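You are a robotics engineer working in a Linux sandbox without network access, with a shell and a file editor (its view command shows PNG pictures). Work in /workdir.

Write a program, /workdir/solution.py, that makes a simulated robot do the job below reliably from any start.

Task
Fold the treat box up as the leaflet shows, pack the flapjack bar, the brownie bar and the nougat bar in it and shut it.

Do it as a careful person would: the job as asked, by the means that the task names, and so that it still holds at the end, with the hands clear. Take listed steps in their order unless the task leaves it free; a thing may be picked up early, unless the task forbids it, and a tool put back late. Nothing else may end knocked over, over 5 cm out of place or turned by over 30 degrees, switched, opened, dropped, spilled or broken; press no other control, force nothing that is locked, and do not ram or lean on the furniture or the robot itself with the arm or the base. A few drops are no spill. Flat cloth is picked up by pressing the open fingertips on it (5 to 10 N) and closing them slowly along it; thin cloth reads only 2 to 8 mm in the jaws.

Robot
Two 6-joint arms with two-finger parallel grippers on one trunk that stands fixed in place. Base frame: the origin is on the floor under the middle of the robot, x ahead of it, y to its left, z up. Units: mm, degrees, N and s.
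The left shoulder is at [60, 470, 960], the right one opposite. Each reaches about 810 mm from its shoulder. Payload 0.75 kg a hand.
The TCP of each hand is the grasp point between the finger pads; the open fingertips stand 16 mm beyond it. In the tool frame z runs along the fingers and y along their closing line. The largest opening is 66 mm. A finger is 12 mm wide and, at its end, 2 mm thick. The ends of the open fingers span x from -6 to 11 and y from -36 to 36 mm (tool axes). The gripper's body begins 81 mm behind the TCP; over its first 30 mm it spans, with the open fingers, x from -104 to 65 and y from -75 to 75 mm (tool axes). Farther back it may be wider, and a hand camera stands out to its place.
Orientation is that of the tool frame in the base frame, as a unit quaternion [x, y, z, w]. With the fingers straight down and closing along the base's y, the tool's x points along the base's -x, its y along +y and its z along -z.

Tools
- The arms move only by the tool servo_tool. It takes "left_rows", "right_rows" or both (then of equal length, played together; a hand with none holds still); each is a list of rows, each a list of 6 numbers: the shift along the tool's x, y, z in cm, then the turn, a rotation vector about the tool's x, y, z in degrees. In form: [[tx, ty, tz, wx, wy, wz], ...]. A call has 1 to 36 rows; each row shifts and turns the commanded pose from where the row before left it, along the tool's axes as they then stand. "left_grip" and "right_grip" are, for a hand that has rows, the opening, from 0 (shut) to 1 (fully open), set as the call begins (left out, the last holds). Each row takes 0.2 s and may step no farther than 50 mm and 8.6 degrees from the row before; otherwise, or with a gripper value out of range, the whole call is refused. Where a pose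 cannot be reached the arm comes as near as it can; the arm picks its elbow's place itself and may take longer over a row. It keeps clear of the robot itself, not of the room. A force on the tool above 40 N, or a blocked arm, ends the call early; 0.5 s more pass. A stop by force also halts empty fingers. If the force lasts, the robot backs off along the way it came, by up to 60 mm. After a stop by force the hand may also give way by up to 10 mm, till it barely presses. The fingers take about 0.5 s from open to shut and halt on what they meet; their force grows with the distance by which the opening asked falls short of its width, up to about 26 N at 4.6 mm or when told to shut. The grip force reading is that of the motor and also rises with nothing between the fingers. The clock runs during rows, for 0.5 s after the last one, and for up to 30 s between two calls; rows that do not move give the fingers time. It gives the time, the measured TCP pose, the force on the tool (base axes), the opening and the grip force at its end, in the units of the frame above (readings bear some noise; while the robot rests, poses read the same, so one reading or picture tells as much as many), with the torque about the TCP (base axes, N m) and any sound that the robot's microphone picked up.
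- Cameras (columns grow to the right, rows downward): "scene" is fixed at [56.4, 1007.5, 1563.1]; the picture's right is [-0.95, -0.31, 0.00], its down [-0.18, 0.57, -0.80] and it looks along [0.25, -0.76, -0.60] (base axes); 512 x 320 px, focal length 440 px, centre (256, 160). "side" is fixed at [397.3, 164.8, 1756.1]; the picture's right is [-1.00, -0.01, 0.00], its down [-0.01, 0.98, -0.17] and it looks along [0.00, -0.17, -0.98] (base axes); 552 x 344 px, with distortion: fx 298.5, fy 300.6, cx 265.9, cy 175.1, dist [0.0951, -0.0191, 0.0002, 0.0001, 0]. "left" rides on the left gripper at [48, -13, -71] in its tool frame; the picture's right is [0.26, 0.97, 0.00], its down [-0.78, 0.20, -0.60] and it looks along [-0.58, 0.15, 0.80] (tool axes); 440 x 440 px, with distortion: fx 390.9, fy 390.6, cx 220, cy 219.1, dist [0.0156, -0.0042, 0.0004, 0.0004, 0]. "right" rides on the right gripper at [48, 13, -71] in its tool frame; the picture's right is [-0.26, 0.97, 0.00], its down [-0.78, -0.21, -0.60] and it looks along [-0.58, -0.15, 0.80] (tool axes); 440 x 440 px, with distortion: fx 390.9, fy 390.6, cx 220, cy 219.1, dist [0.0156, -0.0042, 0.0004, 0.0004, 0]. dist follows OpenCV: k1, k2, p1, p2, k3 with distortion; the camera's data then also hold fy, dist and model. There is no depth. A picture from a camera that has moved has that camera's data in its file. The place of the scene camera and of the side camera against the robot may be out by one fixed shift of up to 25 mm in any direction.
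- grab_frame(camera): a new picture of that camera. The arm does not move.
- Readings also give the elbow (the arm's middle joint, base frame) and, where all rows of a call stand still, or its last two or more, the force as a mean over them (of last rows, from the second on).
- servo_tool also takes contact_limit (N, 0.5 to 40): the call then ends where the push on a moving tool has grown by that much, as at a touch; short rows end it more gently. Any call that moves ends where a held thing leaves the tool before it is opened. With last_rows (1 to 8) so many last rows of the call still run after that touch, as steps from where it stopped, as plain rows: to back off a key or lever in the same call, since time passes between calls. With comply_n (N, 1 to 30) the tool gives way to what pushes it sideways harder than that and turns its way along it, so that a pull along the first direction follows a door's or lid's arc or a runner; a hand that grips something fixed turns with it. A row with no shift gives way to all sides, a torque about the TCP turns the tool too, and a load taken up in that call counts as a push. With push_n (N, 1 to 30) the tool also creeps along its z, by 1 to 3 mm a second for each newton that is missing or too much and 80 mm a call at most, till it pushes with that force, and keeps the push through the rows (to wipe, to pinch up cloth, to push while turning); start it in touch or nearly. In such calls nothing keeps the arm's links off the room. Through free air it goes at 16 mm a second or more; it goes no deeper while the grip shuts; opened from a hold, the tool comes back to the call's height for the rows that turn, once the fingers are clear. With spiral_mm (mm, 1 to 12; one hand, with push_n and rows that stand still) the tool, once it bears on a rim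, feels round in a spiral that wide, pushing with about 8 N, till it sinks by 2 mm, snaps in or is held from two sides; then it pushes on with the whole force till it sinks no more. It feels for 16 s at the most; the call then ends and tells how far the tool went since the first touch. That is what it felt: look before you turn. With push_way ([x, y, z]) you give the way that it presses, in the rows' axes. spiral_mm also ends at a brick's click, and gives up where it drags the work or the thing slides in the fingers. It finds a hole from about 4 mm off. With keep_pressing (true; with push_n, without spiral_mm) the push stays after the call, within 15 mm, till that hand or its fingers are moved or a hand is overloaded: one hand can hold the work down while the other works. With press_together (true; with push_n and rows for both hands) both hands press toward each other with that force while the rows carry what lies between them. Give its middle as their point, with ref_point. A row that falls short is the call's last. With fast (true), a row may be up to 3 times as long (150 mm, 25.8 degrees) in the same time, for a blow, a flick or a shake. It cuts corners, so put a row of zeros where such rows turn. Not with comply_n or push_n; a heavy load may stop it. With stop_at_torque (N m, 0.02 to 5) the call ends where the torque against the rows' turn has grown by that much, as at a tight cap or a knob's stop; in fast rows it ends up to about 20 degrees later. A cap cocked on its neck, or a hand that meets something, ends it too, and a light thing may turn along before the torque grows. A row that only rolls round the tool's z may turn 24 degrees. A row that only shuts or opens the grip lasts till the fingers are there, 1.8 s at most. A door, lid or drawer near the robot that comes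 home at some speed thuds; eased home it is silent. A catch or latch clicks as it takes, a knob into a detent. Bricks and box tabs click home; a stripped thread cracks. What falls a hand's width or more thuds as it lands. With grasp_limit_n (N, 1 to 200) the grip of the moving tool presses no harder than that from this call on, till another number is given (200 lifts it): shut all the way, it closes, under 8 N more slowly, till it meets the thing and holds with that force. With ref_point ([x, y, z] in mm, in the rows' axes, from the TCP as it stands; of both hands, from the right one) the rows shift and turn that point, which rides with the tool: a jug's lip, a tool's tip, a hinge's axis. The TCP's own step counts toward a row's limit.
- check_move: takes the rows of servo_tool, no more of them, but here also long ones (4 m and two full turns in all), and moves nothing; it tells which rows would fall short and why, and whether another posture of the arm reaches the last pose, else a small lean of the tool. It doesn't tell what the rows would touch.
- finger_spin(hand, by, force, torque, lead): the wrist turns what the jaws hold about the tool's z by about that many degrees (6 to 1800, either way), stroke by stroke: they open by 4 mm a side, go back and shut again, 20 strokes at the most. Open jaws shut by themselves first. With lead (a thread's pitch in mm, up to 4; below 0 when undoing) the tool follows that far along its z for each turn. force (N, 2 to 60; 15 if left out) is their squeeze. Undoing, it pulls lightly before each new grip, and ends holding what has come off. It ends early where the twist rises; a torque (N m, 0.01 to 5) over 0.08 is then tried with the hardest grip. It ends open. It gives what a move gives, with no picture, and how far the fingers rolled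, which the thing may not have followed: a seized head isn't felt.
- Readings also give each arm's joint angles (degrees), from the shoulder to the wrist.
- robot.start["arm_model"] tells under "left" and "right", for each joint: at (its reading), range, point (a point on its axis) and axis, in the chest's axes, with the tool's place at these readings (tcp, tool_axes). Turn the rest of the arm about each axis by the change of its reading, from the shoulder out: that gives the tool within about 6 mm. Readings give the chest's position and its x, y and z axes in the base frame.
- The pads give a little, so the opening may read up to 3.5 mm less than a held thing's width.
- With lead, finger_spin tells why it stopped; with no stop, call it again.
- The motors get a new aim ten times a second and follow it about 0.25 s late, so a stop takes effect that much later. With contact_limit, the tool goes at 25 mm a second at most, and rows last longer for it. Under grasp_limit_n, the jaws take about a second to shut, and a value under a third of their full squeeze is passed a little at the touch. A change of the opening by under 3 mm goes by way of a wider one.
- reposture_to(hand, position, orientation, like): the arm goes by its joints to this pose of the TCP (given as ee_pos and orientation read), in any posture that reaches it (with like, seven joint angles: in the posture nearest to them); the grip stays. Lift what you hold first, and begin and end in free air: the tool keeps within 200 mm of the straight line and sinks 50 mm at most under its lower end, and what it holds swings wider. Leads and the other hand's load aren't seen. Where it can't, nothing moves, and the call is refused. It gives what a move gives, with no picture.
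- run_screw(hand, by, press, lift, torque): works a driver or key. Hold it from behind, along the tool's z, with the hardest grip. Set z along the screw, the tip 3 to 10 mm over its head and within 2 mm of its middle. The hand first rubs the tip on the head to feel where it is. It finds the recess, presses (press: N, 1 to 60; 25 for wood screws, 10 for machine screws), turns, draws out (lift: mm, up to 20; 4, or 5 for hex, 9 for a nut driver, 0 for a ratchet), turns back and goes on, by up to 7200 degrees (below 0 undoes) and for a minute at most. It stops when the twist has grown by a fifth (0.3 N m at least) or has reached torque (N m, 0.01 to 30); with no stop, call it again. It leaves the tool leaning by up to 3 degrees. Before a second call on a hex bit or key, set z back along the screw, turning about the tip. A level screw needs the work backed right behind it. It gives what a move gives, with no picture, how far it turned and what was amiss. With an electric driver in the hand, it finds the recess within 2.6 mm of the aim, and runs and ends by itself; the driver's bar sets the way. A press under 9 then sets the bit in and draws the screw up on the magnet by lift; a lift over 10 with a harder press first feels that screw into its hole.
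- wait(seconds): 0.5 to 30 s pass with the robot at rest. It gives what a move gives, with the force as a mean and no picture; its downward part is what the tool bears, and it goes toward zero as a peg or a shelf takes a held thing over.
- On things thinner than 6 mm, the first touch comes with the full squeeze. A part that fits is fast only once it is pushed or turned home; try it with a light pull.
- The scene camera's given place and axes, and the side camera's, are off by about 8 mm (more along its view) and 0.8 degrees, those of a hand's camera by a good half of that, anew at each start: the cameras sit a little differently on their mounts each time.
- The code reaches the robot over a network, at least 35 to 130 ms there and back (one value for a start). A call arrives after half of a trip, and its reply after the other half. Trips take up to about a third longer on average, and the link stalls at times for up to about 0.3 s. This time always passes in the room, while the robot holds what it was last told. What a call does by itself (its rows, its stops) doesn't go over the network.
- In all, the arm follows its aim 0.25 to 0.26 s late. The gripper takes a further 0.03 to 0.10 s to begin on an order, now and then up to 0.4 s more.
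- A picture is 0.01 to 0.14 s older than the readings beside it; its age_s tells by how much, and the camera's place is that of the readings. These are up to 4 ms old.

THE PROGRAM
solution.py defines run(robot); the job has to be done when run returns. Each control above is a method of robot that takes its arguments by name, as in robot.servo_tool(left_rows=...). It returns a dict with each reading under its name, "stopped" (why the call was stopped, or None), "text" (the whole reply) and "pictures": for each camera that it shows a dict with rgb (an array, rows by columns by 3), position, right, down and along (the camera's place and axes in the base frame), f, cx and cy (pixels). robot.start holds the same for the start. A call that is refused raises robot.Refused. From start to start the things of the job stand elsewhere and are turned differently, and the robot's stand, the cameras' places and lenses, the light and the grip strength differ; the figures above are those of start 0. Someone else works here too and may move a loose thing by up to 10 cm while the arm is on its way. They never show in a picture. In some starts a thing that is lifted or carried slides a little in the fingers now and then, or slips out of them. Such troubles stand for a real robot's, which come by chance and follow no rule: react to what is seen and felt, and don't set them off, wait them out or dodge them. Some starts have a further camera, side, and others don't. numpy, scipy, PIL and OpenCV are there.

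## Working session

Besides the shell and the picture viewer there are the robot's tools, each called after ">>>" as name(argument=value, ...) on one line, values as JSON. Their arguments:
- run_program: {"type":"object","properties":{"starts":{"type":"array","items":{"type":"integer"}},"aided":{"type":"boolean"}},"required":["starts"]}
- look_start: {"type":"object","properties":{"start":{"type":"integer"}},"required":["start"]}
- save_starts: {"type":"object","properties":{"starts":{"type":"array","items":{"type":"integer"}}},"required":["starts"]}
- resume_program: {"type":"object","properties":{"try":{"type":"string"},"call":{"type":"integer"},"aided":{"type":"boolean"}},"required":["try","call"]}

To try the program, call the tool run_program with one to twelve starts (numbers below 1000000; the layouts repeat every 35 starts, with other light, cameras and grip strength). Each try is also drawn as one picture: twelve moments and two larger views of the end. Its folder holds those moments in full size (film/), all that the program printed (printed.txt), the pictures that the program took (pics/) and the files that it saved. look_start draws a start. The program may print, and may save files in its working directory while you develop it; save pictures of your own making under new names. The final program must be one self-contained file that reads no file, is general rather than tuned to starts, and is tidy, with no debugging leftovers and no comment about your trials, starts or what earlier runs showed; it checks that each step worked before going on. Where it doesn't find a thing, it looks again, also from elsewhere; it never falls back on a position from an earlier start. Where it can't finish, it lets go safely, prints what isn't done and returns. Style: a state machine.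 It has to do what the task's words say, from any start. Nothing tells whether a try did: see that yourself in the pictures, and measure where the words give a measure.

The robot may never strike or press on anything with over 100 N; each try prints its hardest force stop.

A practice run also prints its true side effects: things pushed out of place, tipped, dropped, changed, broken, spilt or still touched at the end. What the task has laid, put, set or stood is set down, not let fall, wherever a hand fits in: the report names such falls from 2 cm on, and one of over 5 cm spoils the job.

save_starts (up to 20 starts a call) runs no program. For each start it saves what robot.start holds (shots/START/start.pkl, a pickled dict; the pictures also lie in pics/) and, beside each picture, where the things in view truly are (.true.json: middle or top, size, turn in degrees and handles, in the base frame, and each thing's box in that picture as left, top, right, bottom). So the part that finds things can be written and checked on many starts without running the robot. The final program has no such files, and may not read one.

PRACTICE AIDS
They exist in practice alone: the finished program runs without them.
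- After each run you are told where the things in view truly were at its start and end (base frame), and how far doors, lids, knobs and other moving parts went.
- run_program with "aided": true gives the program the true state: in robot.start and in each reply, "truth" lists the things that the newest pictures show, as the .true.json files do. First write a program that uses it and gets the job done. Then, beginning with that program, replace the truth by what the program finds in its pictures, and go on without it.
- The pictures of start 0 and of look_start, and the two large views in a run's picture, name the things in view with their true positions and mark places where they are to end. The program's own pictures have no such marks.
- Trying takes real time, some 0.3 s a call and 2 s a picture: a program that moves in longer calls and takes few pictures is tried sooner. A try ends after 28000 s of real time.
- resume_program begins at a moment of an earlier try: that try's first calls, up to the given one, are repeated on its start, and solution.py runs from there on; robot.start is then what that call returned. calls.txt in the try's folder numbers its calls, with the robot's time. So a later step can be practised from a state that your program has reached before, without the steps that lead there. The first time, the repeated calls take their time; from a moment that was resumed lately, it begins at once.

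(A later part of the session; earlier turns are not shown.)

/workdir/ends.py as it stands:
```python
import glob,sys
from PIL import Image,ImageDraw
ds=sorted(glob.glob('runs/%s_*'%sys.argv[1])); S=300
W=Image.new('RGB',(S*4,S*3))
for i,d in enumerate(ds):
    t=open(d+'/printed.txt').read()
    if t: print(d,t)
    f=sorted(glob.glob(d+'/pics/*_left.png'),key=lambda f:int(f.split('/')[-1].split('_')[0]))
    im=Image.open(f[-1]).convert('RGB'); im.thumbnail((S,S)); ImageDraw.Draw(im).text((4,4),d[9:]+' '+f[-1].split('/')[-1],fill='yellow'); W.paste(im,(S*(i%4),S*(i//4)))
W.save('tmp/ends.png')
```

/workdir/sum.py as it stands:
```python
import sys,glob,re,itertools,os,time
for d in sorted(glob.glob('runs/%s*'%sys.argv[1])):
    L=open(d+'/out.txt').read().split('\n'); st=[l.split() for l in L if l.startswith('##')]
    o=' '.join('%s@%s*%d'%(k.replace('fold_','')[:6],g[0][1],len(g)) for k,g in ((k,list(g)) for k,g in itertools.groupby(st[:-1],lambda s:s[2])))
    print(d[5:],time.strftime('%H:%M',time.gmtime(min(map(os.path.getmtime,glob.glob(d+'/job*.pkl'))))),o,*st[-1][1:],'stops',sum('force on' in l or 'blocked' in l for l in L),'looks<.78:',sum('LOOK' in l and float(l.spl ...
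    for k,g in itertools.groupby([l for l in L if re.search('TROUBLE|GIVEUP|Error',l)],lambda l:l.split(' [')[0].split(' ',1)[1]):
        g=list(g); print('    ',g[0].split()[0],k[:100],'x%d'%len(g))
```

>>> run_program(starts=[120,122,147,148,149,150,151,152,153,154], aided=true)

```text
start 120: the program ran to its end; ended at 2543 s after 1095 calls; force stops 0; side effects: none; picture: runs/087_start120/film.png
truly, at the start (base frame, mm): treat box middle [357.0, 87.0, 741.0], turned 21.0 degrees; flapjack bar middle [355.0, -266.0, 750.0], turned -157.0 degrees; treat box inside top [356.0, 89.0, 743.0], turned 21.0 degrees; brownie bar middle [300.0, -151.0, 750.0], turned 106.0 degrees; nougat bar middle [497.0, -241.0, 749.0], turned -110.0 degrees; treat box back wall middle [317.0, 190.0, 741.0], turned to -0.0 degrees (shut 90.0, open 0.0); treat box left side middle [244.0, 44.0, 741.0], turned to 0.0 degrees (shut 90.0, open 0.0); treat box left back ear middle [205.0, 147.0, 741.0], turned to 0.0 degrees (shut 90.0, open 0.0); treat box right side middle [470.0, 130.0, 741.0], turned to 0.0 degrees (shut 90.0, open 0.0); treat box front wall middle [397.0, -16.0, 741.0], turned to -0.0 degrees (shut 90.0, open 0.0); treat box right back ear middle [430.0, 233.0, 741.0], turned to 0.0 degrees (shut 90.0, open 0.0); treat box wall top middle [406.0, -42.0, 741.0], turned to -0.0 degrees (shut 90.0, open 0.0); treat box lid middle [280.0, 289.0, 741.0], turned to -0.0 degrees (shut 90.0, open 0.0); treat box left front ear middle [285.0, -61.0, 741.0], turned to -0.0 degrees (shut 90.0, open 0.0); treat box right front ear middle [510.0, 25.0, 741.0], turned to -0.0 degrees (shut 90.0, open 0.0); treat box inner wall middle [416.0,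 -67.0, 741.0], turned to -0.0 degrees (shut 90.0, open 0.0)
truly, at the end (base frame, mm): treat box middle [409.0, 19.0, 741.0], turned -1.0 degrees; flapjack bar middle [353.0, 27.0, 753.0], turned 90.0 degrees; treat box inside top [409.0, 20.0, 743.0], turned -1.0 degrees; brownie bar middle [411.0, 23.0, 753.0], turned 90.0 degrees; nougat bar middle [469.0, 25.0, 752.0], turned -90.0 degrees; thumb screw middle [475.0, 515.0, 763.0], turned 90.0 degrees; thumb screw middle [415.0, 515.0, 763.0], turned 90.0 degrees; parts pad middle [415.0, 590.0, 750.0], turned -90.0 degrees; camera cover middle [443.0, 620.0, 755.0], turned -90.0 degrees; treat box right back ear middle [479.0, 101.0, 766.0], turned to 89.4 degrees (shut 90.0, open 0.0); treat box back wall middle [410.0, 106.0, 766.0], turned to 87.5 degrees (shut 90.0, open 0.0); face plate middle [340.0, 620.0, 761.0], turned -90.0 degrees; treat box wall top middle [408.0, -65.0, 789.0], turned to 93.4 degrees (shut 90.0, open 0.0); treat box left back ear middle [340.0, 103.0, 766.0], turned to 89.4 degrees (shut 90.0, open 0.0); treat box right front ear middle [476.0, -65.0, 766.0], turned to 89.6 degrees (shut 90.0, open 0.0); treat box front wall middle [408.0, -68.0, 766.0], turned to 89.4 degrees (shut 90.0, open 0.0)
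truly, parts that move: treat box back wall turns from 90 (shut) to 0 (open) degrees: -0 at the start, -0.4 to 90.6 on the way, 87.5 at the end; treat box left side turns from 90 (shut) to 0 (open) degrees: 0 at the start, 0 to 142.3 on the way, 89.8 at the end; treat box left back ear turns from 90 (shut) to 0 (open) degrees: 0 at the start, -17.8 to 150.9 on the way, 89.4 at the end; treat box right side turns from 90 (shut) to 0 (open) degrees: 0 at the start, 0 to 143.3 on the way, 89.8 at the end; treat box front wall turns from 90 (shut) to 0 (open) degrees: -0 at the start, -0.1 to 91.2 on the way, 89.4 at the end; treat box right back ear turns from 90 (shut) to 0 (open) degrees: 0 at the start, -19.8 to 157.9 on the way, 89.4 at the end; treat box wall top turns from 90 (shut) to 0 (open) degrees: -0 at the start, -0 to 97.3 on the way, 93.4 at the end; treat box lid turns from 90 (shut) to 0 (open) degrees: -0 at the start, -0.7 to 94.7 on the way, 94.7 at the end

start 122: the program ran to its end; ended at 1881 s after 876 calls; force stops 0; side effects: none; picture: runs/087_start122/film.png
truly, at the start (base frame, mm): treat box middle [335.0, 99.0, 742.0], turned 5.0 degrees; flapjack bar middle [346.0, -196.0, 750.0], turned -80.0 degrees; treat box inside top [335.0, 100.0, 743.0], turned 5.0 degrees; brownie bar middle [639.0, -293.0, 750.0], turned 86.0 degrees; nougat bar middle [434.0, -169.0, 749.0], turned 77.0 degrees; treat box left side middle [215.0, 89.0, 742.0], turned to 0.0 degrees (shut 90.0, open 0.0); treat box front wall middle [344.0, -12.0, 742.0], turned to 0.1 degrees (shut 90.0, open 0.0); treat box left front ear middle [224.0, -23.0, 742.0], turned to 0.2 degrees (shut 90.0, open 0.0); treat box wall top middle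 [346.0, -39.0, 742.0], turned to 0.0 degrees (shut 90.0, open 0.0); treat box inner wall middle [349.0, -66.0, 742.0], turned to 0.0 degrees (shut 90.0, open 0.0); treat box back wall middle [325.0, 209.0, 742.0], turned to 0.5 degrees (shut 90.0, open 0.0); treat box left back ear middle [205.0, 198.0, 742.0], turned to 0.0 degrees (shut 90.0, open 0.0); treat box right side middle [455.0, 109.0, 742.0], turned to -0.0 degrees (shut 90.0, open 0.0); treat box right front ear middle [464.0, -3.0, 742.0], turned to 0.1 degrees (shut 90.0, open 0.0); treat box right back ear middle [446.0, 219.0, 742.0], turned to 0.0 degrees (shut 90.0, open 0.0); treat box lid middle [317.0, 314.0, 744.0], turned to 0.9 degrees (shut 90.0, open 0.0)
truly, at the end (base frame, mm): treat box middle [385.0, 26.0, 741.0], turned 1.0 degrees; flapjack bar middle [327.0, 27.0, 753.0], turned -90.0 degrees; treat box inside top [385.0, 28.0, 743.0], turned 1.0 degrees; brownie bar middle [388.0, 32.0, 753.0], turned 90.0 degrees; nougat bar middle [446.0, 28.0, 752.0], turned -90.0 degrees; thumb screw middle [475.0, 465.0, 763.0], turned 90.0 degrees; thumb screw middle [415.0, 465.0, 763.0], turned 90.0 degrees; parts pad middle [415.0, 540.0, 750.0], turned -90.0 degrees; camera cover middle [443.0, 570.0, 755.0], turned -90.0 degrees; face plate middle [340.0, 570.0, 761.0], turned -90.0 degrees; light switch rocker middle [836.0, -486.0, 1193.0], turned to 7.0 degrees (shut -7.0, open 7.0); second light switch rocker middle [836.0, -513.0, 1193.0], turned to 7.0 degrees (shut -7.0, open 7.0); treat box right back ear middle [453.0, 111.0, 766.0], turned to 89.4 degrees (shut 90.0, open 0.0); treat box back wall middle [384.0, 114.0, 766.0], turned to 87.5 degrees (shut 90.0, open 0.0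); treat box wall top middle [386.0, -57.0, 789.0], turned to 93.5 degrees (shut 90.0, open 0.0); treat box right front ear middle [454.0, -56.0, 766.0], turned to 89.6 degrees (shut 90.0, open 0.0)
truly, parts that move: treat box left side turns from 90 (shut) to 0 (open) degrees: 0 at the start, 0 to 143 on the way, 89.7 at the end; treat box front wall turns from 90 (shut) to 0 (open) degrees: 0.1 at the start, -0.1 to 90.6 on the way, 89.4 at the end; treat box left front ear turns from 90 (shut) to 0 (open) degrees: 0.2 at the start, -12.8 to 145.5 on the way, 89.6 at the end; treat box wall top turns from 90 (shut) to 0 (open) degrees: 0 at the start, 0 to 97.4 on the way, 93.5 at the end; treat box inner wall turns from 90 (shut) to 0 (open) degrees: 0 at the start, 0 to 108 on the way, 85.7 at the end; treat box back wall turns from 90 (shut) to 0 (open) degrees: 0.5 at the start, -0.6 to 90.5 on the way, 87.5 at the end; treat box left back ear turns from 90 (shut) to 0 (open) degrees: 0 at the start, -12.7 to 151.7 on the way, 89.4 at the end; treat box right side turns from 90 (shut) to 0 (open) degrees: -0 at the start, -0 to 145.7 on the way, 89.8 at the end

start 147: the program ran to its end; ended at 1967 s after 982 calls; force stops 1, the hardest at 40 N; side effects: none; picture: runs/087_start147/film.png
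truly, at the start (base frame, mm): treat box middle [359.0, 174.0, 741.0], turned 35.0 degrees; flapjack bar middle [288.0, -132.0, 750.0], turned 78.0 degrees; treat box inside top [358.0, 176.0, 743.0], turned 35.0 degrees; brownie bar middle [386.0, -157.0, 750.0], turned 115.0 degrees; nougat bar middle [529.0, -166.0, 749.0], turned -159.0 degrees; treat box left side middle [260.0, 105.0, 741.0], turned to 0.0 degrees (shut 90.0, open 0.0); treat box back wall middle [295.0, 265.0, 741.0], turned to -0.0 degrees (shut 90.0, open 0.0); treat box left back ear middle [197.0, 195.0, 741.0], turned to 0.0 degrees (shut 90.0, open 0.0); treat box left front ear middle [324.0, 13.0, 741.0], turned to -0.0 degrees (shut 90.0, open 0.0); treat box front wall middle [422.0, 83.0, 741.0], turned to -0.0 degrees (shut 90.0, open 0.0); treat box right side middle [458.0, 243.0, 741.0], turned to 0.0 degrees (shut 90.0, open 0.0); treat box wall top middle [438.0, 61.0, 741.0], turned to -0.0 degrees (shut 90.0, open 0.0); treat box right back ear middle [394.0, 334.0, 741.0], turned to 0.0 degrees (shut 90.0, open 0.0); treat box lid middle [235.0, 351.0, 741.0], turned to -0.0 degrees (shut 90.0, open 0.0); treat box left lid wing middle [142.0, 291.0, 741.0], turned to 0.0 degrees (shut 90.0, open 0.0); treat box inner wall middle [453.0, 39.0, 741.0], turned to -0.0 degrees (shut 90.0, open 0.0)
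truly, at the end (base frame, mm): treat box middle [404.0, 24.0, 741.0], turned 0.0 degrees; flapjack bar middle [346.0, 31.0, 753.0], turned 90.0 degrees; treat box inside top [404.0, 25.0, 743.0], turned 0.0 degrees; brownie bar middle [406.0, 31.0, 753.0], turned 90.0 degrees; nougat bar middle [464.0, 32.0, 752.0], turned -90.0 degrees; thumb screw middle [475.0, 565.0, 763.0], turned 90.0 degrees; thumb screw middle [415.0, 565.0, 763.0], turned 90.0 degrees; light switch rocker middle [836.0, -386.0, 1193.0], turned to 7.0 degrees (shut -7.0, open 7.0); box leaflet middle [709.0, 186.0, 873.0], turned -94.0 degrees; second light switch rocker middle [836.0, -413.0, 1193.0], turned to 7.0 degrees (shut -7.0, open 7.0); treat box right back ear middle [473.0, 107.0, 766.0], turned to 89.4 degrees (shut 90.0, open 0.0); treat box back wall middle [403.0, 111.0, 766.0], turned to 87.5 degrees (shut 90.0, open 0.0); parts pad middle [415.0, 640.0, 750.0], turned -90.0 degrees; camera cover middle [443.0, 670.0, 755.0], turned -90.0 degrees; treat box wall top middle [404.0, -60.0, 789.0], turned to 93.5 degrees (shut 90.0, open 0.0); treat box left back ear middle [334.0, 107.0, 766.0], turned to 89.4 degrees (shut 90.0, open 0.0)
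truly, parts that move: treat box left side turns from 90 (shut) to 0 (open) degrees: 0 at the start, 0 to 145.5 on the way, 89.8 at the end; treat box back wall turns from 90 (shut) to 0 (open) degrees: -0 at the start, -0.9 to 90.6 on the way, 87.5 at the end; treat box left back ear turns from 90 (shut) to 0 (open) degrees: 0 at the start, -26.1 to 156.6 on the way, 89.4 at the end; treat box left front ear turns from 90 (shut) to 0 (open) degrees: -0 at the start, -26.1 to 146.8 on the way, 89.6 at the end; treat box front wall turns from 90 (shut) to 0 (open) degrees: -0 at the start, -0.1 to 90.7 on the way, 89.4 at the end; treat box right side turns from 90 (shut) to 0 (open) degrees: 0 at the start, 0 to 145.5 on the way, 89.8 at the end; treat box wall top turns from 90 (shut) to 0 (open) degrees: -0 at the start, -0 to 98.3 on the way, 93.5 at the end; treat box right back ear turns from 90 (shut) to 0 (open) degrees: 0 at the start, -26 to 152 on the way, 89.4 at the end

start 148: the program ran to its end; ended at 1993 s after 990 calls; force stops 1, the hardest at 40 N; side effects: none; picture: runs/087_start148/film.png
truly, at the start (base frame, mm): treat box middle [439.0, 98.0, 741.0], turned 17.0 degrees; flapjack bar middle [375.0, -203.0, 750.0], turned -179.0 degrees; treat box inside top [438.0, 100.0, 743.0], turned 17.0 degrees; brownie bar middle [504.0, -168.0, 750.0], turned -103.0 degrees; nougat bar middle [622.0, -170.0, 749.0], turned 91.0 degrees; treat box inner wall middle [487.0, -60.0, 741.0], turned to -0.0 degrees (shut 90.0, open 0.0); treat box left front ear middle [356.0, -44.0, 741.0], turned to -0.0 degrees (shut 90.0, open 0.0); treat box wall top middle [479.0, -34.0, 741.0], turned to -0.0 degrees (shut 90.0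, open 0.0); treat box front wall middle [471.0, -8.0, 741.0], turned to -0.0 degrees (shut 90.0, open 0.0); treat box left side middle [323.0, 63.0, 741.0], turned to 0.0 degrees (shut 90.0, open 0.0); treat box left back ear middle [292.0, 169.0, 741.0], turned to 0.0 degrees (shut 90.0, open 0.0); treat box right front ear middle [587.0, 26.0, 741.0], turned to -0.0 degrees (shut 90.0, open 0.0); treat box back wall middle [407.0, 204.0, 741.0], turned to -0.0 degrees (shut 90.0, open 0.0); treat box left lid wing middle [269.0, 276.0, 741.0], turned to 0.0 degrees (shut 90.0, open 0.0); treat box lid middle [376.0, 305.0, 741.0], turned to -0.0 degrees (shut 90.0, open 0.0); treat box right side middle [554.0, 133.0, 741.0], turned to 0.0 degrees (shut 90.0, open 0.0)
truly, at the end (base frame, mm): treat box middle [405.0, 22.0, 741.0], turned 0.0 degrees; flapjack bar middle [348.0, 25.0, 753.0], turned 90.0 degrees; treat box inside top [405.0, 24.0, 743.0], turned 0.0 degrees; nougat bar middle [462.0, 29.0, 752.0], turned 91.0 degrees; thumb screw middle [515.0, 515.0, 763.0], turned 90.0 degrees; thumb screw middle [575.0, 515.0, 763.0], turned 90.0 degrees; parts pad middle [515.0, 590.0, 750.0], turned -90.0 degrees; face plate middle [440.0, 620.0, 761.0], turned -90.0 degrees; camera cover middle [543.0, 620.0, 755.0], turned -90.0 degrees; treat box right back ear middle [474.0, 106.0, 766.0], turned to 89.4 degrees (shut 90.0, open 0.0); treat box back wall middle [405.0, 110.0, 766.0], turned to 87.5 degrees (shut 90.0, open 0.0); treat box wall top middle [405.0, -61.0, 789.0], turned to 93.7 degrees (shut 90.0, open 0.0); treat box left back ear middle [335.0, 106.0, 766.0], turned to 89.4 degrees (shut 90.0, open 0.0); treat box right front ear middle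 [472.0, -61.0, 766.0], turned to 89.6 degrees (shut 90.0, open 0.0); treat box front wall middle [405.0, -64.0, 766.0], turned to 89.4 degrees (shut 90.0, open 0.0); treat box inner wall middle [405.0, -57.0, 765.0], turned to 85.5 degrees (shut 90.0, open 0.0)
truly, parts that move: treat box inner wall turns from 90 (shut) to 0 (open) degrees: -0 at the start, -0.1 to 109.2 on the way, 85.5 at the end; treat box left front ear turns from 90 (shut) to 0 (open) degrees: -0 at the start, -51.8 to 143 on the way, 89.6 at the end; treat box wall top turns from 90 (shut) to 0 (open) degrees: -0 at the start, -0 to 98 on the way, 93.7 at the end; treat box front wall turns from 90 (shut) to 0 (open) degrees: -0 at the start, -0.1 to 90.6 on the way, 89.4 at the end; treat box left side turns from 90 (shut) to 0 (open) degrees: 0 at the start, 0 to 152.4 on the way, 89.8 at the end; treat box left back ear turns from 90 (shut) to 0 (open) degrees: 0 at the start, -51.7 to 150.8 on the way, 89.4 at the end; treat box right front ear turns from 90 (shut) to 0 (open) degrees: -0 at the start, -28.1 to 149.3 on the way, 89.6 at the end; treat box back wall turns from 90 (shut) to 0 (open) degrees: -0 at the start, -0.2 to 90.6 on the way, 87.5 at the end

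start 149: the program ran to its end; ended at 1976 s after 922 calls; force stops 0; side effects: none; picture: runs/087_start149/film.png
truly, at the start (base frame, mm): treat box middle [406.0, 39.0, 741.0], turned 31.0 degrees; flapjack bar middle [317.0, -278.0, 750.0], turned 64.0 degrees; treat box inside top [405.0, 40.0, 743.0], turned 31.0 degrees; brownie bar middle [458.0, -238.0, 750.0], turned 166.0 degrees; nougat bar middle [658.0, -259.0, 749.0], turned 110.0 degrees; treat box left back ear middle [246.0, 71.0, 741.0], turned to 0.0 degrees (shut 90.0, open 0.0); treat box left side middle [302.0, -24.0, 741.0], turned to 0.0 degrees (shut 90.0, open 0.0); treat box left front ear middle [361.0, -120.0, 741.0], turned to -0.0 degrees (shut 90.0, open 0.0); treat box back wall middle [349.0, 134.0, 741.0], turned to -0.0 degrees (shut 90.0, open 0.0); treat box inner wall middle [491.0, -103.0, 741.0], turned to -0.0 degrees (shut 90.0, open 0.0); treat box left lid wing middle [198.0, 169.0, 741.0], turned to 0.0 degrees (shut 90.0, open 0.0); treat box wall top middle [477.0, -80.0, 741.0], turned to -0.0 degrees (shut 90.0, open 0.0); treat box front wall middle [463.0, -56.0, 741.0], turned to -0.0 degrees (shut 90.0, open 0.0); treat box lid middle [294.0, 224.0, 741.0], turned to -0.0 degrees (shut 90.0, open 0.0); treat box right back ear middle [452.0, 195.0, 741.0], turned to 0.0 degrees (shut 90.0, open 0.0); treat box right side middle [509.0, 101.0, 741.0], turned to 0.0 degrees (shut 90.0, open 0.0)
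truly, at the end (base frame, mm): treat box middle [407.0, 4.0, 741.0], turned -2.0 degrees; flapjack bar middle [349.0, 15.0, 753.0], turned 89.0 degrees; treat box inside top [407.0, 6.0, 743.0], turned -2.0 degrees; brownie bar middle [409.0, 9.0, 753.0], turned 89.0 degrees; nougat bar middle [467.0, 9.0, 752.0], turned -92.0 degrees; thumb screw middle [465.0, 465.0, 763.0], turned 90.0 degrees; thumb screw middle [525.0, 465.0, 763.0], turned 90.0 degrees; parts pad middle [465.0, 540.0, 750.0], turned -90.0 degrees; camera cover middle [493.0, 570.0, 755.0], turned -90.0 degrees; face plate middle [390.0, 570.0, 761.0], turned -90.0 degrees; treat box wall top middle [404.0, -80.0, 789.0], turned to 93.3 degrees (shut 90.0, open 0.0); treat box right back ear middle [478.0, 85.0, 766.0], turned to 89.4 degrees (shut 90.0, open 0.0); treat box back wall middle [409.0, 91.0, 766.0], turned to 87.5 degrees (shut 90.0, open 0.0); treat box right front ear middle [472.0, -81.0, 766.0], turned to 89.6 degrees (shut 90.0, open 0.0); treat box front wall middle [404.0, -83.0, 766.0], turned to 89.4 degrees (shut 90.0, open 0.0); treat box inner wall middle [404.0, -76.0, 766.0], turned to 85.8 degrees (shut 90.0, open 0.0)
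truly, parts that move: treat box left back ear turns from 90 (shut) to 0 (open) degrees: 0 at the start, -22.6 to 151.7 on the way, 89.4 at the end; treat box left side turns from 90 (shut) to 0 (open) degrees: 0 at the start, 0 to 144.3 on the way, 89.8 at the end; treat box left front ear turns from 90 (shut) to 0 (open) degrees: -0 at the start, -22.6 to 144.4 on the way, 89.6 at the end; treat box back wall turns from 90 (shut) to 0 (open) degrees: -0 at the start, -0.2 to 90.5 on the way, 87.5 at the end; treat box inner wall turns from 90 (shut) to 0 (open) degrees: -0 at the start, -0.1 to 107.1 on the way, 85.8 at the end; treat box left lid wing turns from 90 (shut) to 0 (open) degrees: 0 at the start, 0 to 160.2 on the way, 93 at the end; treat box wall top turns from 90 (shut) to 0 (open) degrees: -0 at the start, -0 to 98.2 on the way, 93.3 at the end; treat box front wall turns from 90 (shut) to 0 (open) degrees: -0 at the start, -0.1 to 90.6 on the way, 89.4 at the end

start 150: the program ran to its end; ended at 2176 s after 1016 calls; force stops 0; side effects: none; picture: runs/087_start150/film.png
truly, at the start (base frame, mm): treat box middle [430.0, 15.0, 741.0], turned -11.0 degrees; flapjack bar middle [433.0, -239.0, 750.0], turned -38.0 degrees; treat box inside top [431.0, 17.0, 743.0], turned -11.0 degrees; brownie bar middle [566.0, -161.0, 752.0], turned -169.0 degrees; nougat bar middle [668.0, -121.0, 749.0], turned -77.0 degrees; treat box inner wall middle [398.0, -147.0, 741.0], turned to -0.0 degrees (shut 90.0, open 0.0); treat box wall top middle [404.0, -121.0, 741.0], turned to -0.0 degrees (shut 90.0, open 0.0); treat box front wall middle [409.0, -94.0, 741.0], turned to -0.0 degrees (shut 90.0, open 0.0); treat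 box left side middle [312.0, 38.0, 741.0], turned to 0.0 degrees (shut 90.0, open 0.0); treat box left front ear middle [290.0, -72.0, 741.0], turned to -0.0 degrees (shut 90.0, open 0.0); treat box left back ear middle [333.0, 146.0, 741.0], turned to 0.0 degrees (shut 90.0, open 0.0); treat box right front ear middle [527.0, -118.0, 741.0], turned to -0.0 degrees (shut 90.0, open 0.0); treat box back wall middle [451.0, 124.0, 741.0], turned to -0.0 degrees (shut 90.0, open 0.0); treat box left lid wing middle [364.0, 252.0, 741.0], turned to 0.0 degrees (shut 90.0, open 0.0); treat box right side middle [549.0, -8.0, 741.0], turned to -0.0 degrees (shut 90.0, open 0.0); treat box lid middle [472.0, 227.0, 741.0], turned to 0.0 degrees (shut 90.0, open 0.0)
truly, at the end (base frame, mm): treat box middle [406.0, 20.0, 741.0], turned 0.0 degrees; flapjack bar middle [350.0, 24.0, 753.0], turned -90.0 degrees; treat box inside top [406.0, 21.0, 743.0], turned 0.0 degrees; brownie bar middle [408.0, 29.0, 753.0], turned -90.0 degrees; nougat bar middle [465.0, 25.0, 752.0], turned -90.0 degrees; thumb screw middle [515.0, 515.0, 763.0], turned 90.0 degrees; thumb screw middle [575.0, 515.0, 763.0], turned 90.0 degrees; parts pad middle [515.0, 590.0, 750.0], turned -90.0 degrees; face plate middle [440.0, 620.0, 761.0], turned -90.0 degrees; camera cover middle [543.0, 620.0, 755.0], turned -90.0 degrees; treat box right back ear middle [475.0, 103.0, 766.0], turned to 89.4 degrees (shut 90.0, open 0.0); treat box back wall middle [405.0, 107.0, 766.0], turned to 87.5 degrees (shut 90.0, open 0.0); treat box wall top middle [406.0, -64.0, 789.0], turned to 94.6 degrees (shut 90.0, open 0.0); treat box left back ear middle [336.0, 103.0, 766.0], turned to 89.6 degrees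 (shut 90.0, open 0.0); treat box right front ear middle [473.0, -63.0, 766.0], turned to 89.6 degrees (shut 90.0, open 0.0); treat box front wall middle [406.0, -67.0, 766.0], turned to 89.4 degrees (shut 90.0, open 0.0)
truly, parts that move: treat box inner wall turns from 90 (shut) to 0 (open) degrees: -0 at the start, -0.1 to 107.2 on the way, 84.6 at the end; treat box wall top turns from 90 (shut) to 0 (open) degrees: -0 at the start, -0 to 97.3 on the way, 94.6 at the end; treat box front wall turns from 90 (shut) to 0 (open) degrees: -0 at the start, -0.1 to 90.6 on the way, 89.4 at the end; treat box left side turns from 90 (shut) to 0 (open) degrees: 0 at the start, 0 to 145.3 on the way, 89.8 at the end; treat box left front ear turns from 90 (shut) to 0 (open) degrees: -0 at the start, -25.6 to 148.3 on the way, 89.6 at the end; treat box left back ear turns from 90 (shut) to 0 (open) degrees: 0 at the start, -25.5 to 160.6 on the way, 89.6 at the end; treat box right front ear turns from 90 (shut) to 0 (open) degrees: -0 at the start, -34.6 to 150 on the way, 89.6 at the end; treat box back wall turns from 90 (shut) to 0 (open) degrees: -0 at the start, -0.2 to 90.6 on the way, 87.5 at the end

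start 151: the program ran to its end; ended at 1990 s after 951 calls; force stops 1, the hardest at 40 N; side effects: none; picture: runs/087_start151/film.png
truly, at the start (base frame, mm): treat box middle [295.0, 109.0, 742.0], turned 7.0 degrees; flapjack bar middle [484.0, -106.0, 750.0], turned -42.0 degrees; treat box inside top [295.0, 111.0, 743.0], turned 7.0 degrees; brownie bar middle [459.0, -222.0, 750.0], turned -167.0 degrees; nougat bar middle [335.0, -168.0, 749.0], turned 178.0 degrees; treat box right side middle [415.0, 125.0, 742.0], turned to -0.0 degrees (shut 90.0, open 0.0); treat box right back ear middle [400.0, 234.0, 742.0], turned to -0.0 degrees (shut 90.0, open 0.0); treat box back wall middle [281.0, 219.0, 742.0], turned to -0.1 degrees (shut 90.0, open 0.0); treat box right front ear middle [429.0, 13.0, 742.0], turned to 0.0 degrees (shut 90.0, open 0.0); treat box front wall middle [310.0, -1.0, 742.0], turned to 0.0 degrees (shut 90.0, open 0.0); treat box inner wall middle [317.0, -54.0, 742.0], turned to 0.0 degrees (shut 90.0, open 0.0); treat box right lid wing middle [376.0, 341.0, 741.0], turned to 0.0 degrees (shut 90.0, open 0.0); treat box wall top middle [313.0, -28.0, 742.0], turned to 0.0 degrees (shut 90.0, open 0.0); treat box lid middle [267.0, 324.0, 741.0], turned to 0.1 degrees (shut 90.0, open 0.0); treat box left side middle [176.0, 94.0, 742.0], turned to -0.0 degrees (shut 90.0, open 0.0); box leaflet middle [671.0, 102.0, 873.0], turned -91.0 degrees
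truly, at the end (base frame, mm): treat box middle [407.0, 28.0, 741.0], turned 1.0 degrees; flapjack bar middle [350.0, 34.0, 753.0], turned -89.0 degrees; treat box inside top [407.0, 30.0, 743.0], turned 1.0 degrees; brownie bar middle [409.0, 32.0, 753.0], turned -89.0 degrees; nougat bar middle [467.0, 35.0, 752.0], turned 91.0 degrees; thumb screw middle [425.0, 515.0, 763.0], turned 90.0 degrees; thumb screw middle [365.0, 515.0, 763.0], turned 90.0 degrees; treat box right back ear middle [476.0, 112.0, 766.0], turned to 90.1 degrees (shut 90.0, open 0.0); parts pad middle [365.0, 590.0, 750.0], turned -90.0 degrees; camera cover middle [393.0, 620.0, 755.0], turned -90.0 degrees; treat box back wall middle [406.0, 116.0, 766.0], turned to 87.6 degrees (shut 90.0, open 0.0); box leaflet middle [671.0, 102.0, 873.0], turned -91.0 degrees; treat box wall top middle [408.0, -55.0, 789.0], turned to 93.6 degrees (shut 90.0, open 0.0); face plate middle [290.0, 620.0, 761.0], turned -90.0 degrees; treat box right front ear middle [476.0, -54.0, 766.0], turned to 89.6 degrees (shut 90.0, open 0.0); treat box front wall middle [408.0, -59.0, 766.0], turned to 89.4 degrees (shut 90.0, open 0.0)
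truly, parts that move: treat box right side turns from 90 (shut) to 0 (open) degrees: -0 at the start, -0 to 145.5 on the way, 89.7 at the end; treat box right back ear turns from 90 (shut) to 0 (open) degrees: -0 at the start, -26.2 to 161.6 on the way, 90.1 at the end; treat box back wall turns from 90 (shut) to 0 (open) degrees: -0.1 at the start, -0.3 to 90.6 on the way, 87.6 at the end; treat box right front ear turns from 90 (shut) to 0 (open) degrees: 0 at the start, -26.3 to 155.7 on the way, 89.6 at the end; treat box front wall turns from 90 (shut) to 0 (open) degrees: 0 at the start, -0.1 to 90.8 on the way, 89.4 at the end; treat box inner wall turns from 90 (shut) to 0 (open) degrees: 0 at the start, -0.1 to 110.4 on the way, 85.5 at the end; treat box right lid wing turns from 90 (shut) to 0 (open) degrees: 0 at the start, 0 to 163.9 on the way, 95.4 at the end; treat box wall top turns from 90 (shut) to 0 (open) degrees: 0 at the start, 0 to 98.1 on the way, 93.6 at the end

start 152: the program ran to its end; ended at 2271 s after 1105 calls; force stops 1, the hardest at 40 N; side effects: none; picture: runs/087_start152/film.png
truly, at the start (base frame, mm): treat box middle [475.0, 252.0, 742.0], turned -14.0 degrees; flapjack bar middle [356.0, -125.0, 750.0], turned 160.0 degrees; treat box inside top [475.0, 253.0, 743.0], turned -14.0 degrees; brownie bar middle [563.0, 14.0, 750.0], turned 25.0 degrees; nougat bar middle [498.0, -97.0, 749.0], turned 27.0 degrees; treat box left side middle [358.0, 281.0, 742.0], turned to -0.0 degrees (shut 90.0, open 0.0); treat box front wall middle [448.0, 144.0, 742.0], turned to -0.1 degrees (shut 90.0, open 0.0); treat box left front ear middle [331.0, 171.0, 742.0], turned to -0.0 degrees (shut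 90.0, open 0.0); treat box wall top middle [442.0, 117.0, 742.0], turned to -0.0 degrees (shut 90.0, open 0.0); treat box back wall middle [502.0, 359.0, 742.0], turned to -0.0 degrees (shut 90.0, open 0.0); treat box left back ear middle [385.0, 388.0, 742.0], turned to 0.0 degrees (shut 90.0, open 0.0); treat box inner wall middle [435.0, 91.0, 742.0], turned to 0.0 degrees (shut 90.0, open 0.0); treat box right side middle [592.0, 222.0, 742.0], turned to -0.0 degrees (shut 90.0, open 0.0); treat box right front ear middle [565.0, 113.0, 742.0], turned to -0.0 degrees (shut 90.0, open 0.0); treat box right back ear middle [618.0, 329.0, 742.0], turned to 0.0 degrees (shut 90.0, open 0.0); treat box lid middle [527.0, 461.0, 741.0], turned to 0.0 degrees (shut 90.0, open 0.0)
truly, at the end (base frame, mm): treat box middle [399.0, 39.0, 741.0], turned 1.0 degrees; flapjack bar middle [341.0, 46.0, 753.0], turned 91.0 degrees; treat box inside top [399.0, 41.0, 743.0], turned 1.0 degrees; brownie bar middle [402.0, 46.0, 753.0], turned 91.0 degrees; nougat bar middle [458.0, 41.0, 752.0], turned 91.0 degrees; box leaflet middle [765.0, 237.0, 873.0], turned -88.0 degrees; treat box right back ear middle [468.0, 123.0, 766.0], turned to 89.4 degrees (shut 90.0, open 0.0); treat box back wall middle [398.0, 127.0, 766.0], turned to 87.5 degrees (shut 90.0, open 0.0); thumb screw middle [465.0, 665.0, 763.0], turned 90.0 degrees; thumb screw middle [525.0, 665.0, 763.0], turned 90.0 degrees; treat box left back ear middle [328.0, 121.0, 766.0], turned to 89.4 degrees (shut 90.0, open 0.0); treat box wall top middle [401.0, -45.0, 789.0], turned to 93.4 degrees (shut 90.0, open 0.0); treat box lid middle [399.0, 46.0, 786.0], turned to 94.7 degrees (shut 90.0, open 0.0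); treat box right lid wing middle [489.0, 45.0, 768.0], turned to 96.2 degrees (shut 90.0, open 0.0); treat box right front ear middle [468.0, -43.0, 766.0], turned to 89.6 degrees (shut 90.0, open 0.0); treat box right side middle [496.0, 40.0, 766.0], turned to 89.7 degrees (shut 90.0, open 0.0)
truly, parts that move: treat box left side turns from 90 (shut) to 0 (open) degrees: -0 at the start, -0 to 147.6 on the way, 89.7 at the end; treat box front wall turns from 90 (shut) to 0 (open) degrees: -0.1 at the start, -0.1 to 90.9 on the way, 89.4 at the end; treat box left front ear turns from 90 (shut) to 0 (open) degrees: -0 at the start, -26.8 to 140.9 on the way, 89.6 at the end; treat box wall top turns from 90 (shut) to 0 (open) degrees: -0 at the start, -0.1 to 97.5 on the way, 93.4 at the end; treat box back wall turns from 90 (shut) to 0 (open) degrees: -0 at the start, -0.3 to 90.6 on the way, 87.5 at the end; treat box left back ear turns from 90 (shut) to 0 (open) degrees: 0 at the start, -26.8 to 146.9 on the way, 89.4 at the end; treat box inner wall turns from 90 (shut) to 0 (open) degrees: 0 at the start, -0.1 to 109.6 on the way, 85.7 at the end; treat box right side turns from 90 (shut) to 0 (open) degrees: -0 at the start, -0 to 144.1 on the way, 89.7 at the end

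start 153: the program ran to its end; ended at 2164 s after 1023 calls; force stops 1, the hardest at 40 N; side effects: none; picture: runs/087_start153/film.png
truly, at the start (base frame, mm): treat box middle [409.0, 116.0, 741.0], turned 11.0 degrees; flapjack bar middle [328.0, -247.0, 750.0], turned -174.0 degrees; treat box inside top [409.0, 118.0, 743.0], turned 11.0 degrees; brownie bar middle [605.0, -205.0, 750.0], turned -111.0 degrees; nougat bar middle [360.0, -160.0, 749.0], turned 146.0 degrees; treat box left side middle [291.0, 93.0, 741.0], turned to 0.0 degrees (shut 90.0, open 0.0); treat box left back ear middle [270.0, 201.0, 741.0], turned to 0.0 degrees (shut 90.0, open 0.0); treat box left front ear middle [313.0, -18.0, 741.0], turned to -0.0 degrees (shut 90.0, open 0.0); treat box inner wall middle [442.0, -46.0, 741.0], turned to 0.0 degrees (shut 90.0, open 0.0); treat box wall top middle [436.0, -19.0, 741.0], turned to -0.0 degrees (shut 90.0, open 0.0); treat box front wall middle [431.0, 8.0, 741.0], turned to -0.0 degrees (shut 90.0, open 0.0); treat box back wall middle [388.0, 225.0, 741.0], turned to -0.0 degrees (shut 90.0, open 0.0); treat box left lid wing middle [258.0, 310.0, 741.0], turned to 0.0 degrees (shut 90.0, open 0.0); treat box lid middle [367.0, 328.0, 741.0], turned to 0.0 degrees (shut 90.0, open 0.0); treat box right side middle [528.0, 140.0, 741.0], turned to 0.0 degrees (shut 90.0, open 0.0); treat box right back ear middle [506.0, 248.0, 741.0], turned to 0.0 degrees (shut 90.0, open 0.0)
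truly, at the end (base frame, mm): treat box middle [401.0, 24.0, 741.0], turned 0.0 degrees; flapjack bar middle [344.0, 26.0, 753.0], turned 91.0 degrees; treat box inside top [401.0, 26.0, 743.0], turned 0.0 degrees; brownie bar middle [403.0, 31.0, 753.0], turned -89.0 degrees; nougat bar middle [460.0, 30.0, 752.0], turned 90.0 degrees; thumb screw middle [475.0, 515.0, 763.0], turned 90.0 degrees; thumb screw middle [415.0, 515.0, 763.0], turned 90.0 degrees; parts pad middle [415.0, 590.0, 750.0], turned -90.0 degrees; camera cover middle [443.0, 620.0, 755.0], turned -90.0 degrees; treat box right back ear middle [470.0, 108.0, 766.0], turned to 89.4 degrees (shut 90.0, open 0.0); box leaflet middle [701.0, 129.0, 873.0], turned -88.0 degrees; treat box back wall middle [400.0, 112.0, 766.0], turned to 87.5 degrees (shut 90.0, open 0.0); face plate middle [340.0, 620.0, 761.0], turned -90.0 degrees; treat box wall top middle [401.0, -59.0, 789.0], turned to 93.5 degrees (shut 90.0, open 0.0); treat box left back ear middle [331.0, 107.0, 766.0], turned to 89.4 degrees (shut 90.0, open 0.0); treat box right front ear middle [469.0, -59.0, 766.0], turned to 89.6 degrees (shut 90.0, open 0.0)
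truly, parts that move: treat box left side turns from 90 (shut) to 0 (open) degrees: 0 at the start, 0 to 145.1 on the way, 89.8 at the end; treat box left back ear turns from 90 (shut) to 0 (open) degrees: 0 at the start, -25.2 to 150.9 on the way, 89.4 at the end; treat box left front ear turns from 90 (shut) to 0 (open) degrees: -0 at the start, -25.2 to 145.9 on the way, 89.6 at the end; treat box inner wall turns from 90 (shut) to 0 (open) degrees: 0 at the start, 0 to 108.4 on the way, 85.6 at the end; treat box wall top turns from 90 (shut) to 0 (open) degrees: -0 at the start, -0 to 98 on the way, 93.5 at the end; treat box front wall turns from 90 (shut) to 0 (open) degrees: -0 at the start, -0.1 to 90.8 on the way, 89.4 at the end; treat box back wall turns from 90 (shut) to 0 (open) degrees: -0 at the start, -1.3 to 90.5 on the way, 87.5 at the end; treat box left lid wing turns from 90 (shut) to 0 (open) degrees: 0 at the start, 0 to 163.3 on the way, 95.3 at the end

start 154: the program ran to its end; ended at 2028 s after 973 calls; force stops 0; side effects: none; picture: runs/087_start154/film.png
truly, at the start (base frame, mm): treat box middle [433.0, 75.0, 741.0], turned 14.0 degrees; flapjack bar middle [312.0, -231.0, 750.0], turned -88.0 degrees; treat box inside top [433.0, 77.0, 743.0], turned 14.0 degrees; brownie bar middle [421.0, -257.0, 750.0], turned 89.0 degrees; nougat bar middle [629.0, -224.0, 749.0], turned -50.0 degrees; treat box left side middle [316.0, 46.0, 741.0], turned to 0.0 degrees (shut 90.0, open 0.0); treat box left back ear middle [289.0, 153.0, 741.0], turned to 0.0 degrees (shut 90.0, open 0.0); treat box back wall middle [406.0, 183.0, 741.0], turned to -0.0 degrees (shut 90.0, open 0.0); treat box left front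 ear middle [344.0, -63.0, 741.0], turned to -0.0 degrees (shut 90.0, open 0.0); treat box front wall middle [461.0, -32.0, 741.0], turned to -0.0 degrees (shut 90.0, open 0.0); treat box left lid wing middle [272.0, 261.0, 741.0], turned to 0.0 degrees (shut 90.0, open 0.0); treat box lid middle [380.0, 285.0, 741.0], turned to 0.0 degrees (shut 90.0, open 0.0); treat box wall top middle [467.0, -59.0, 741.0], turned to -0.0 degrees (shut 90.0, open 0.0); treat box right side middle [550.0, 105.0, 741.0], turned to 0.0 degrees (shut 90.0, open 0.0); treat box inner wall middle [474.0, -85.0, 741.0], turned to 0.0 degrees (shut 90.0, open 0.0); treat box right back ear middle [523.0, 212.0, 741.0], turned to 0.0 degrees (shut 90.0, open 0.0)
truly, at the end (base frame, mm): treat box middle [413.0, 9.0, 741.0], turned 0.0 degrees; flapjack bar middle [354.0, 22.0, 753.0], turned -90.0 degrees; treat box inside top [413.0, 10.0, 743.0], turned 0.0 degrees; brownie bar middle [413.0, 19.0, 753.0], turned 91.0 degrees; nougat bar middle [471.0, 9.0, 752.0], turned 90.0 degrees; thumb screw middle [465.0, 465.0, 763.0], turned 90.0 degrees; thumb screw middle [525.0, 465.0, 763.0], turned 90.0 degrees; parts pad middle [465.0, 540.0, 750.0], turned -90.0 degrees; camera cover middle [493.0, 570.0, 755.0], turned -90.0 degrees; face plate middle [390.0, 570.0, 761.0], turned -90.0 degrees; treat box right back ear middle [483.0, 92.0, 766.0], turned to 89.4 degrees (shut 90.0, open 0.0); treat box wall top middle [414.0, -75.0, 789.0], turned to 93.7 degrees (shut 90.0, open 0.0); treat box back wall middle [413.0, 96.0, 766.0], turned to 87.5 degrees (shut 90.0, open 0.0); treat box right front ear middle [481.0, -74.0, 766.0], turned to 89.6 degrees (shut 90.0, open 0.0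); treat box front wall middle [414.0, -78.0, 766.0], turned to 89.4 degrees (shut 90.0, open 0.0); treat box inner wall middle [414.0, -71.0, 765.0], turned to 85.5 degrees (shut 90.0, open 0.0)
truly, parts that move: treat box left side turns from 90 (shut) to 0 (open) degrees: 0 at the start, 0 to 142.5 on the way, 89.8 at the end; treat box left back ear turns from 90 (shut) to 0 (open) degrees: 0 at the start, -16.6 to 151.1 on the way, 89.4 at the end; treat box back wall turns from 90 (shut) to 0 (open) degrees: -0 at the start, -0.4 to 90.5 on the way, 87.5 at the end; treat box left front ear turns from 90 (shut) to 0 (open) degrees: -0 at the start, -16.6 to 146 on the way, 89.6 at the end; treat box front wall turns from 90 (shut) to 0 (open) degrees: -0 at the start, -0.1 to 90.7 on the way, 89.4 at the end; treat box left lid wing turns from 90 (shut) to 0 (open) degrees: 0 at the start, 0 to 167.2 on the way, 97.2 at the end; treat box lid turns from 90 (shut) to 0 (open) degrees: 0 at the start, -0.6 to 94.7 on the way, 94.7 at the end; treat box wall top turns from 90 (shut) to 0 (open) degrees: -0 at the start, -0 to 98 on the way, 93.7 at the end
```

```bash
cd /workdir && cp tmp/built_085.py solution.py && R=$(ls runs | sed 's/_start.*//' | sort | tail -1) && python3 sum.py $R && python3 ends.py $R
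```

```text
087_start120 05:15 survey@0*1 find_b@84*1 clear_@100*3 sides@136*11 ears@364*9 square@504*3 close_@542*2 press_@595*1 lid_ed@600*15 back@936*3 pack_b@968*4 shut_b@1043*2 check_@1080*1 END 1095 done real 2169 cpu 63 stops 0 looks<.78: 14
087_start122 05:15 survey@0*1 find_b@77*1 clear_@102*4 sides@155*9 ears@331*6 square@416*3 close_@451*2 press_@504*1 lid_ed@510*11 back@723*4 pack_b@774*4 shut_b@838*2 check_@868*1 END 876 done real 1747 cpu 39 stops 0 looks<.78: 0
087_start147 05:15 survey@0*1 find_b@71*1 clear_@82*4 sides@138*12 ears@375*5 square@444*3 close_@479*2 press_@539*1 lid_ed@544*14 back@821*4 pack_b@870*4 shut_b@944*2 check_@974*1 END 982 done real 1802 cpu 41 stops 1 looks<.78: 0
087_start148 05:15 survey@0*1 find_b@76*1 clear_@95*3 sides@131*14 ears@433*5 square@501*3 close_@540*2 press_@597*1 lid_ed@602*12 back@829*4 pack_b@878*4 shut_b@952*2 check_@982*1 END 990 done real 1761 cpu 40 stops 1 looks<.78: 0
087_start149 05:15 survey@0*1 find_b@67*1 clear_@77*2 sides@93*10 ears@300*5 square@369*3 close_@405*3 press_@473*1 lid_ed@478*10 back@674*3 pack_b@709*7 shut_b@881*2 check_@917*1 END 922 done real 1731 cpu 45 stops 0 looks<.78: 7
087_start150 05:15 survey@0*1 find_b@84*1 clear_@103*2 sides@120*12 ears@361*5 square@430*3 close_@466*2 press_@519*1 lid_ed@524*12 back@764*4 pack_b@826*6 shut_b@977*2 check_@1008*1 END 1016 done real 1872 cpu 47 stops 0 looks<.78: 7
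087_start151 05:15 survey@0*1 find_b@69*1 clear_@85*3 sides@119*11 ears@343*6 square@424*3 close_@456*2 press_@515*1 lid_ed@520*14 back@788*4 pack_b@838*4 shut_b@907*2 check_@937*1 END 951 done real 1798 cpu 39 stops 1 looks<.78: 1
087_start152 05:15 survey@0*1 find_b@68*1 clear_@86*6 sides@181*14 ears@475*6 square@557*3 close_@595*2 press_@660*1 lid_ed@666*14 back@952*3 pack_b@984*4 shut_b@1067*2 check_@1097*1 END 1105 done real 2066 cpu 50 stops 1 looks<.78: 3
087_start153 05:15 survey@0*1 find_b@68*1 clear_@91*3 sides@132*13 ears@400*5 square@468*3 close_@507*2 press_@564*1 lid_ed@569*16 back@873*3 pack_b@905*4 shut_b@982*2 check_@1018*1 END 1023 done real 1994 cpu 45 stops 1 looks<.78: 1
087_start154 05:15 survey@0*1 find_b@68*1 clear_@80*2 sides@97*12 ears@335*5 square@404*3 close_@438*2 press_@491*1 lid_ed@496*15 back@789*4 pack_b@847*4 shut_b@931*2 check_@968*1 END 973 done real 1882 cpu 43 stops 0 looks<.78: 4
```

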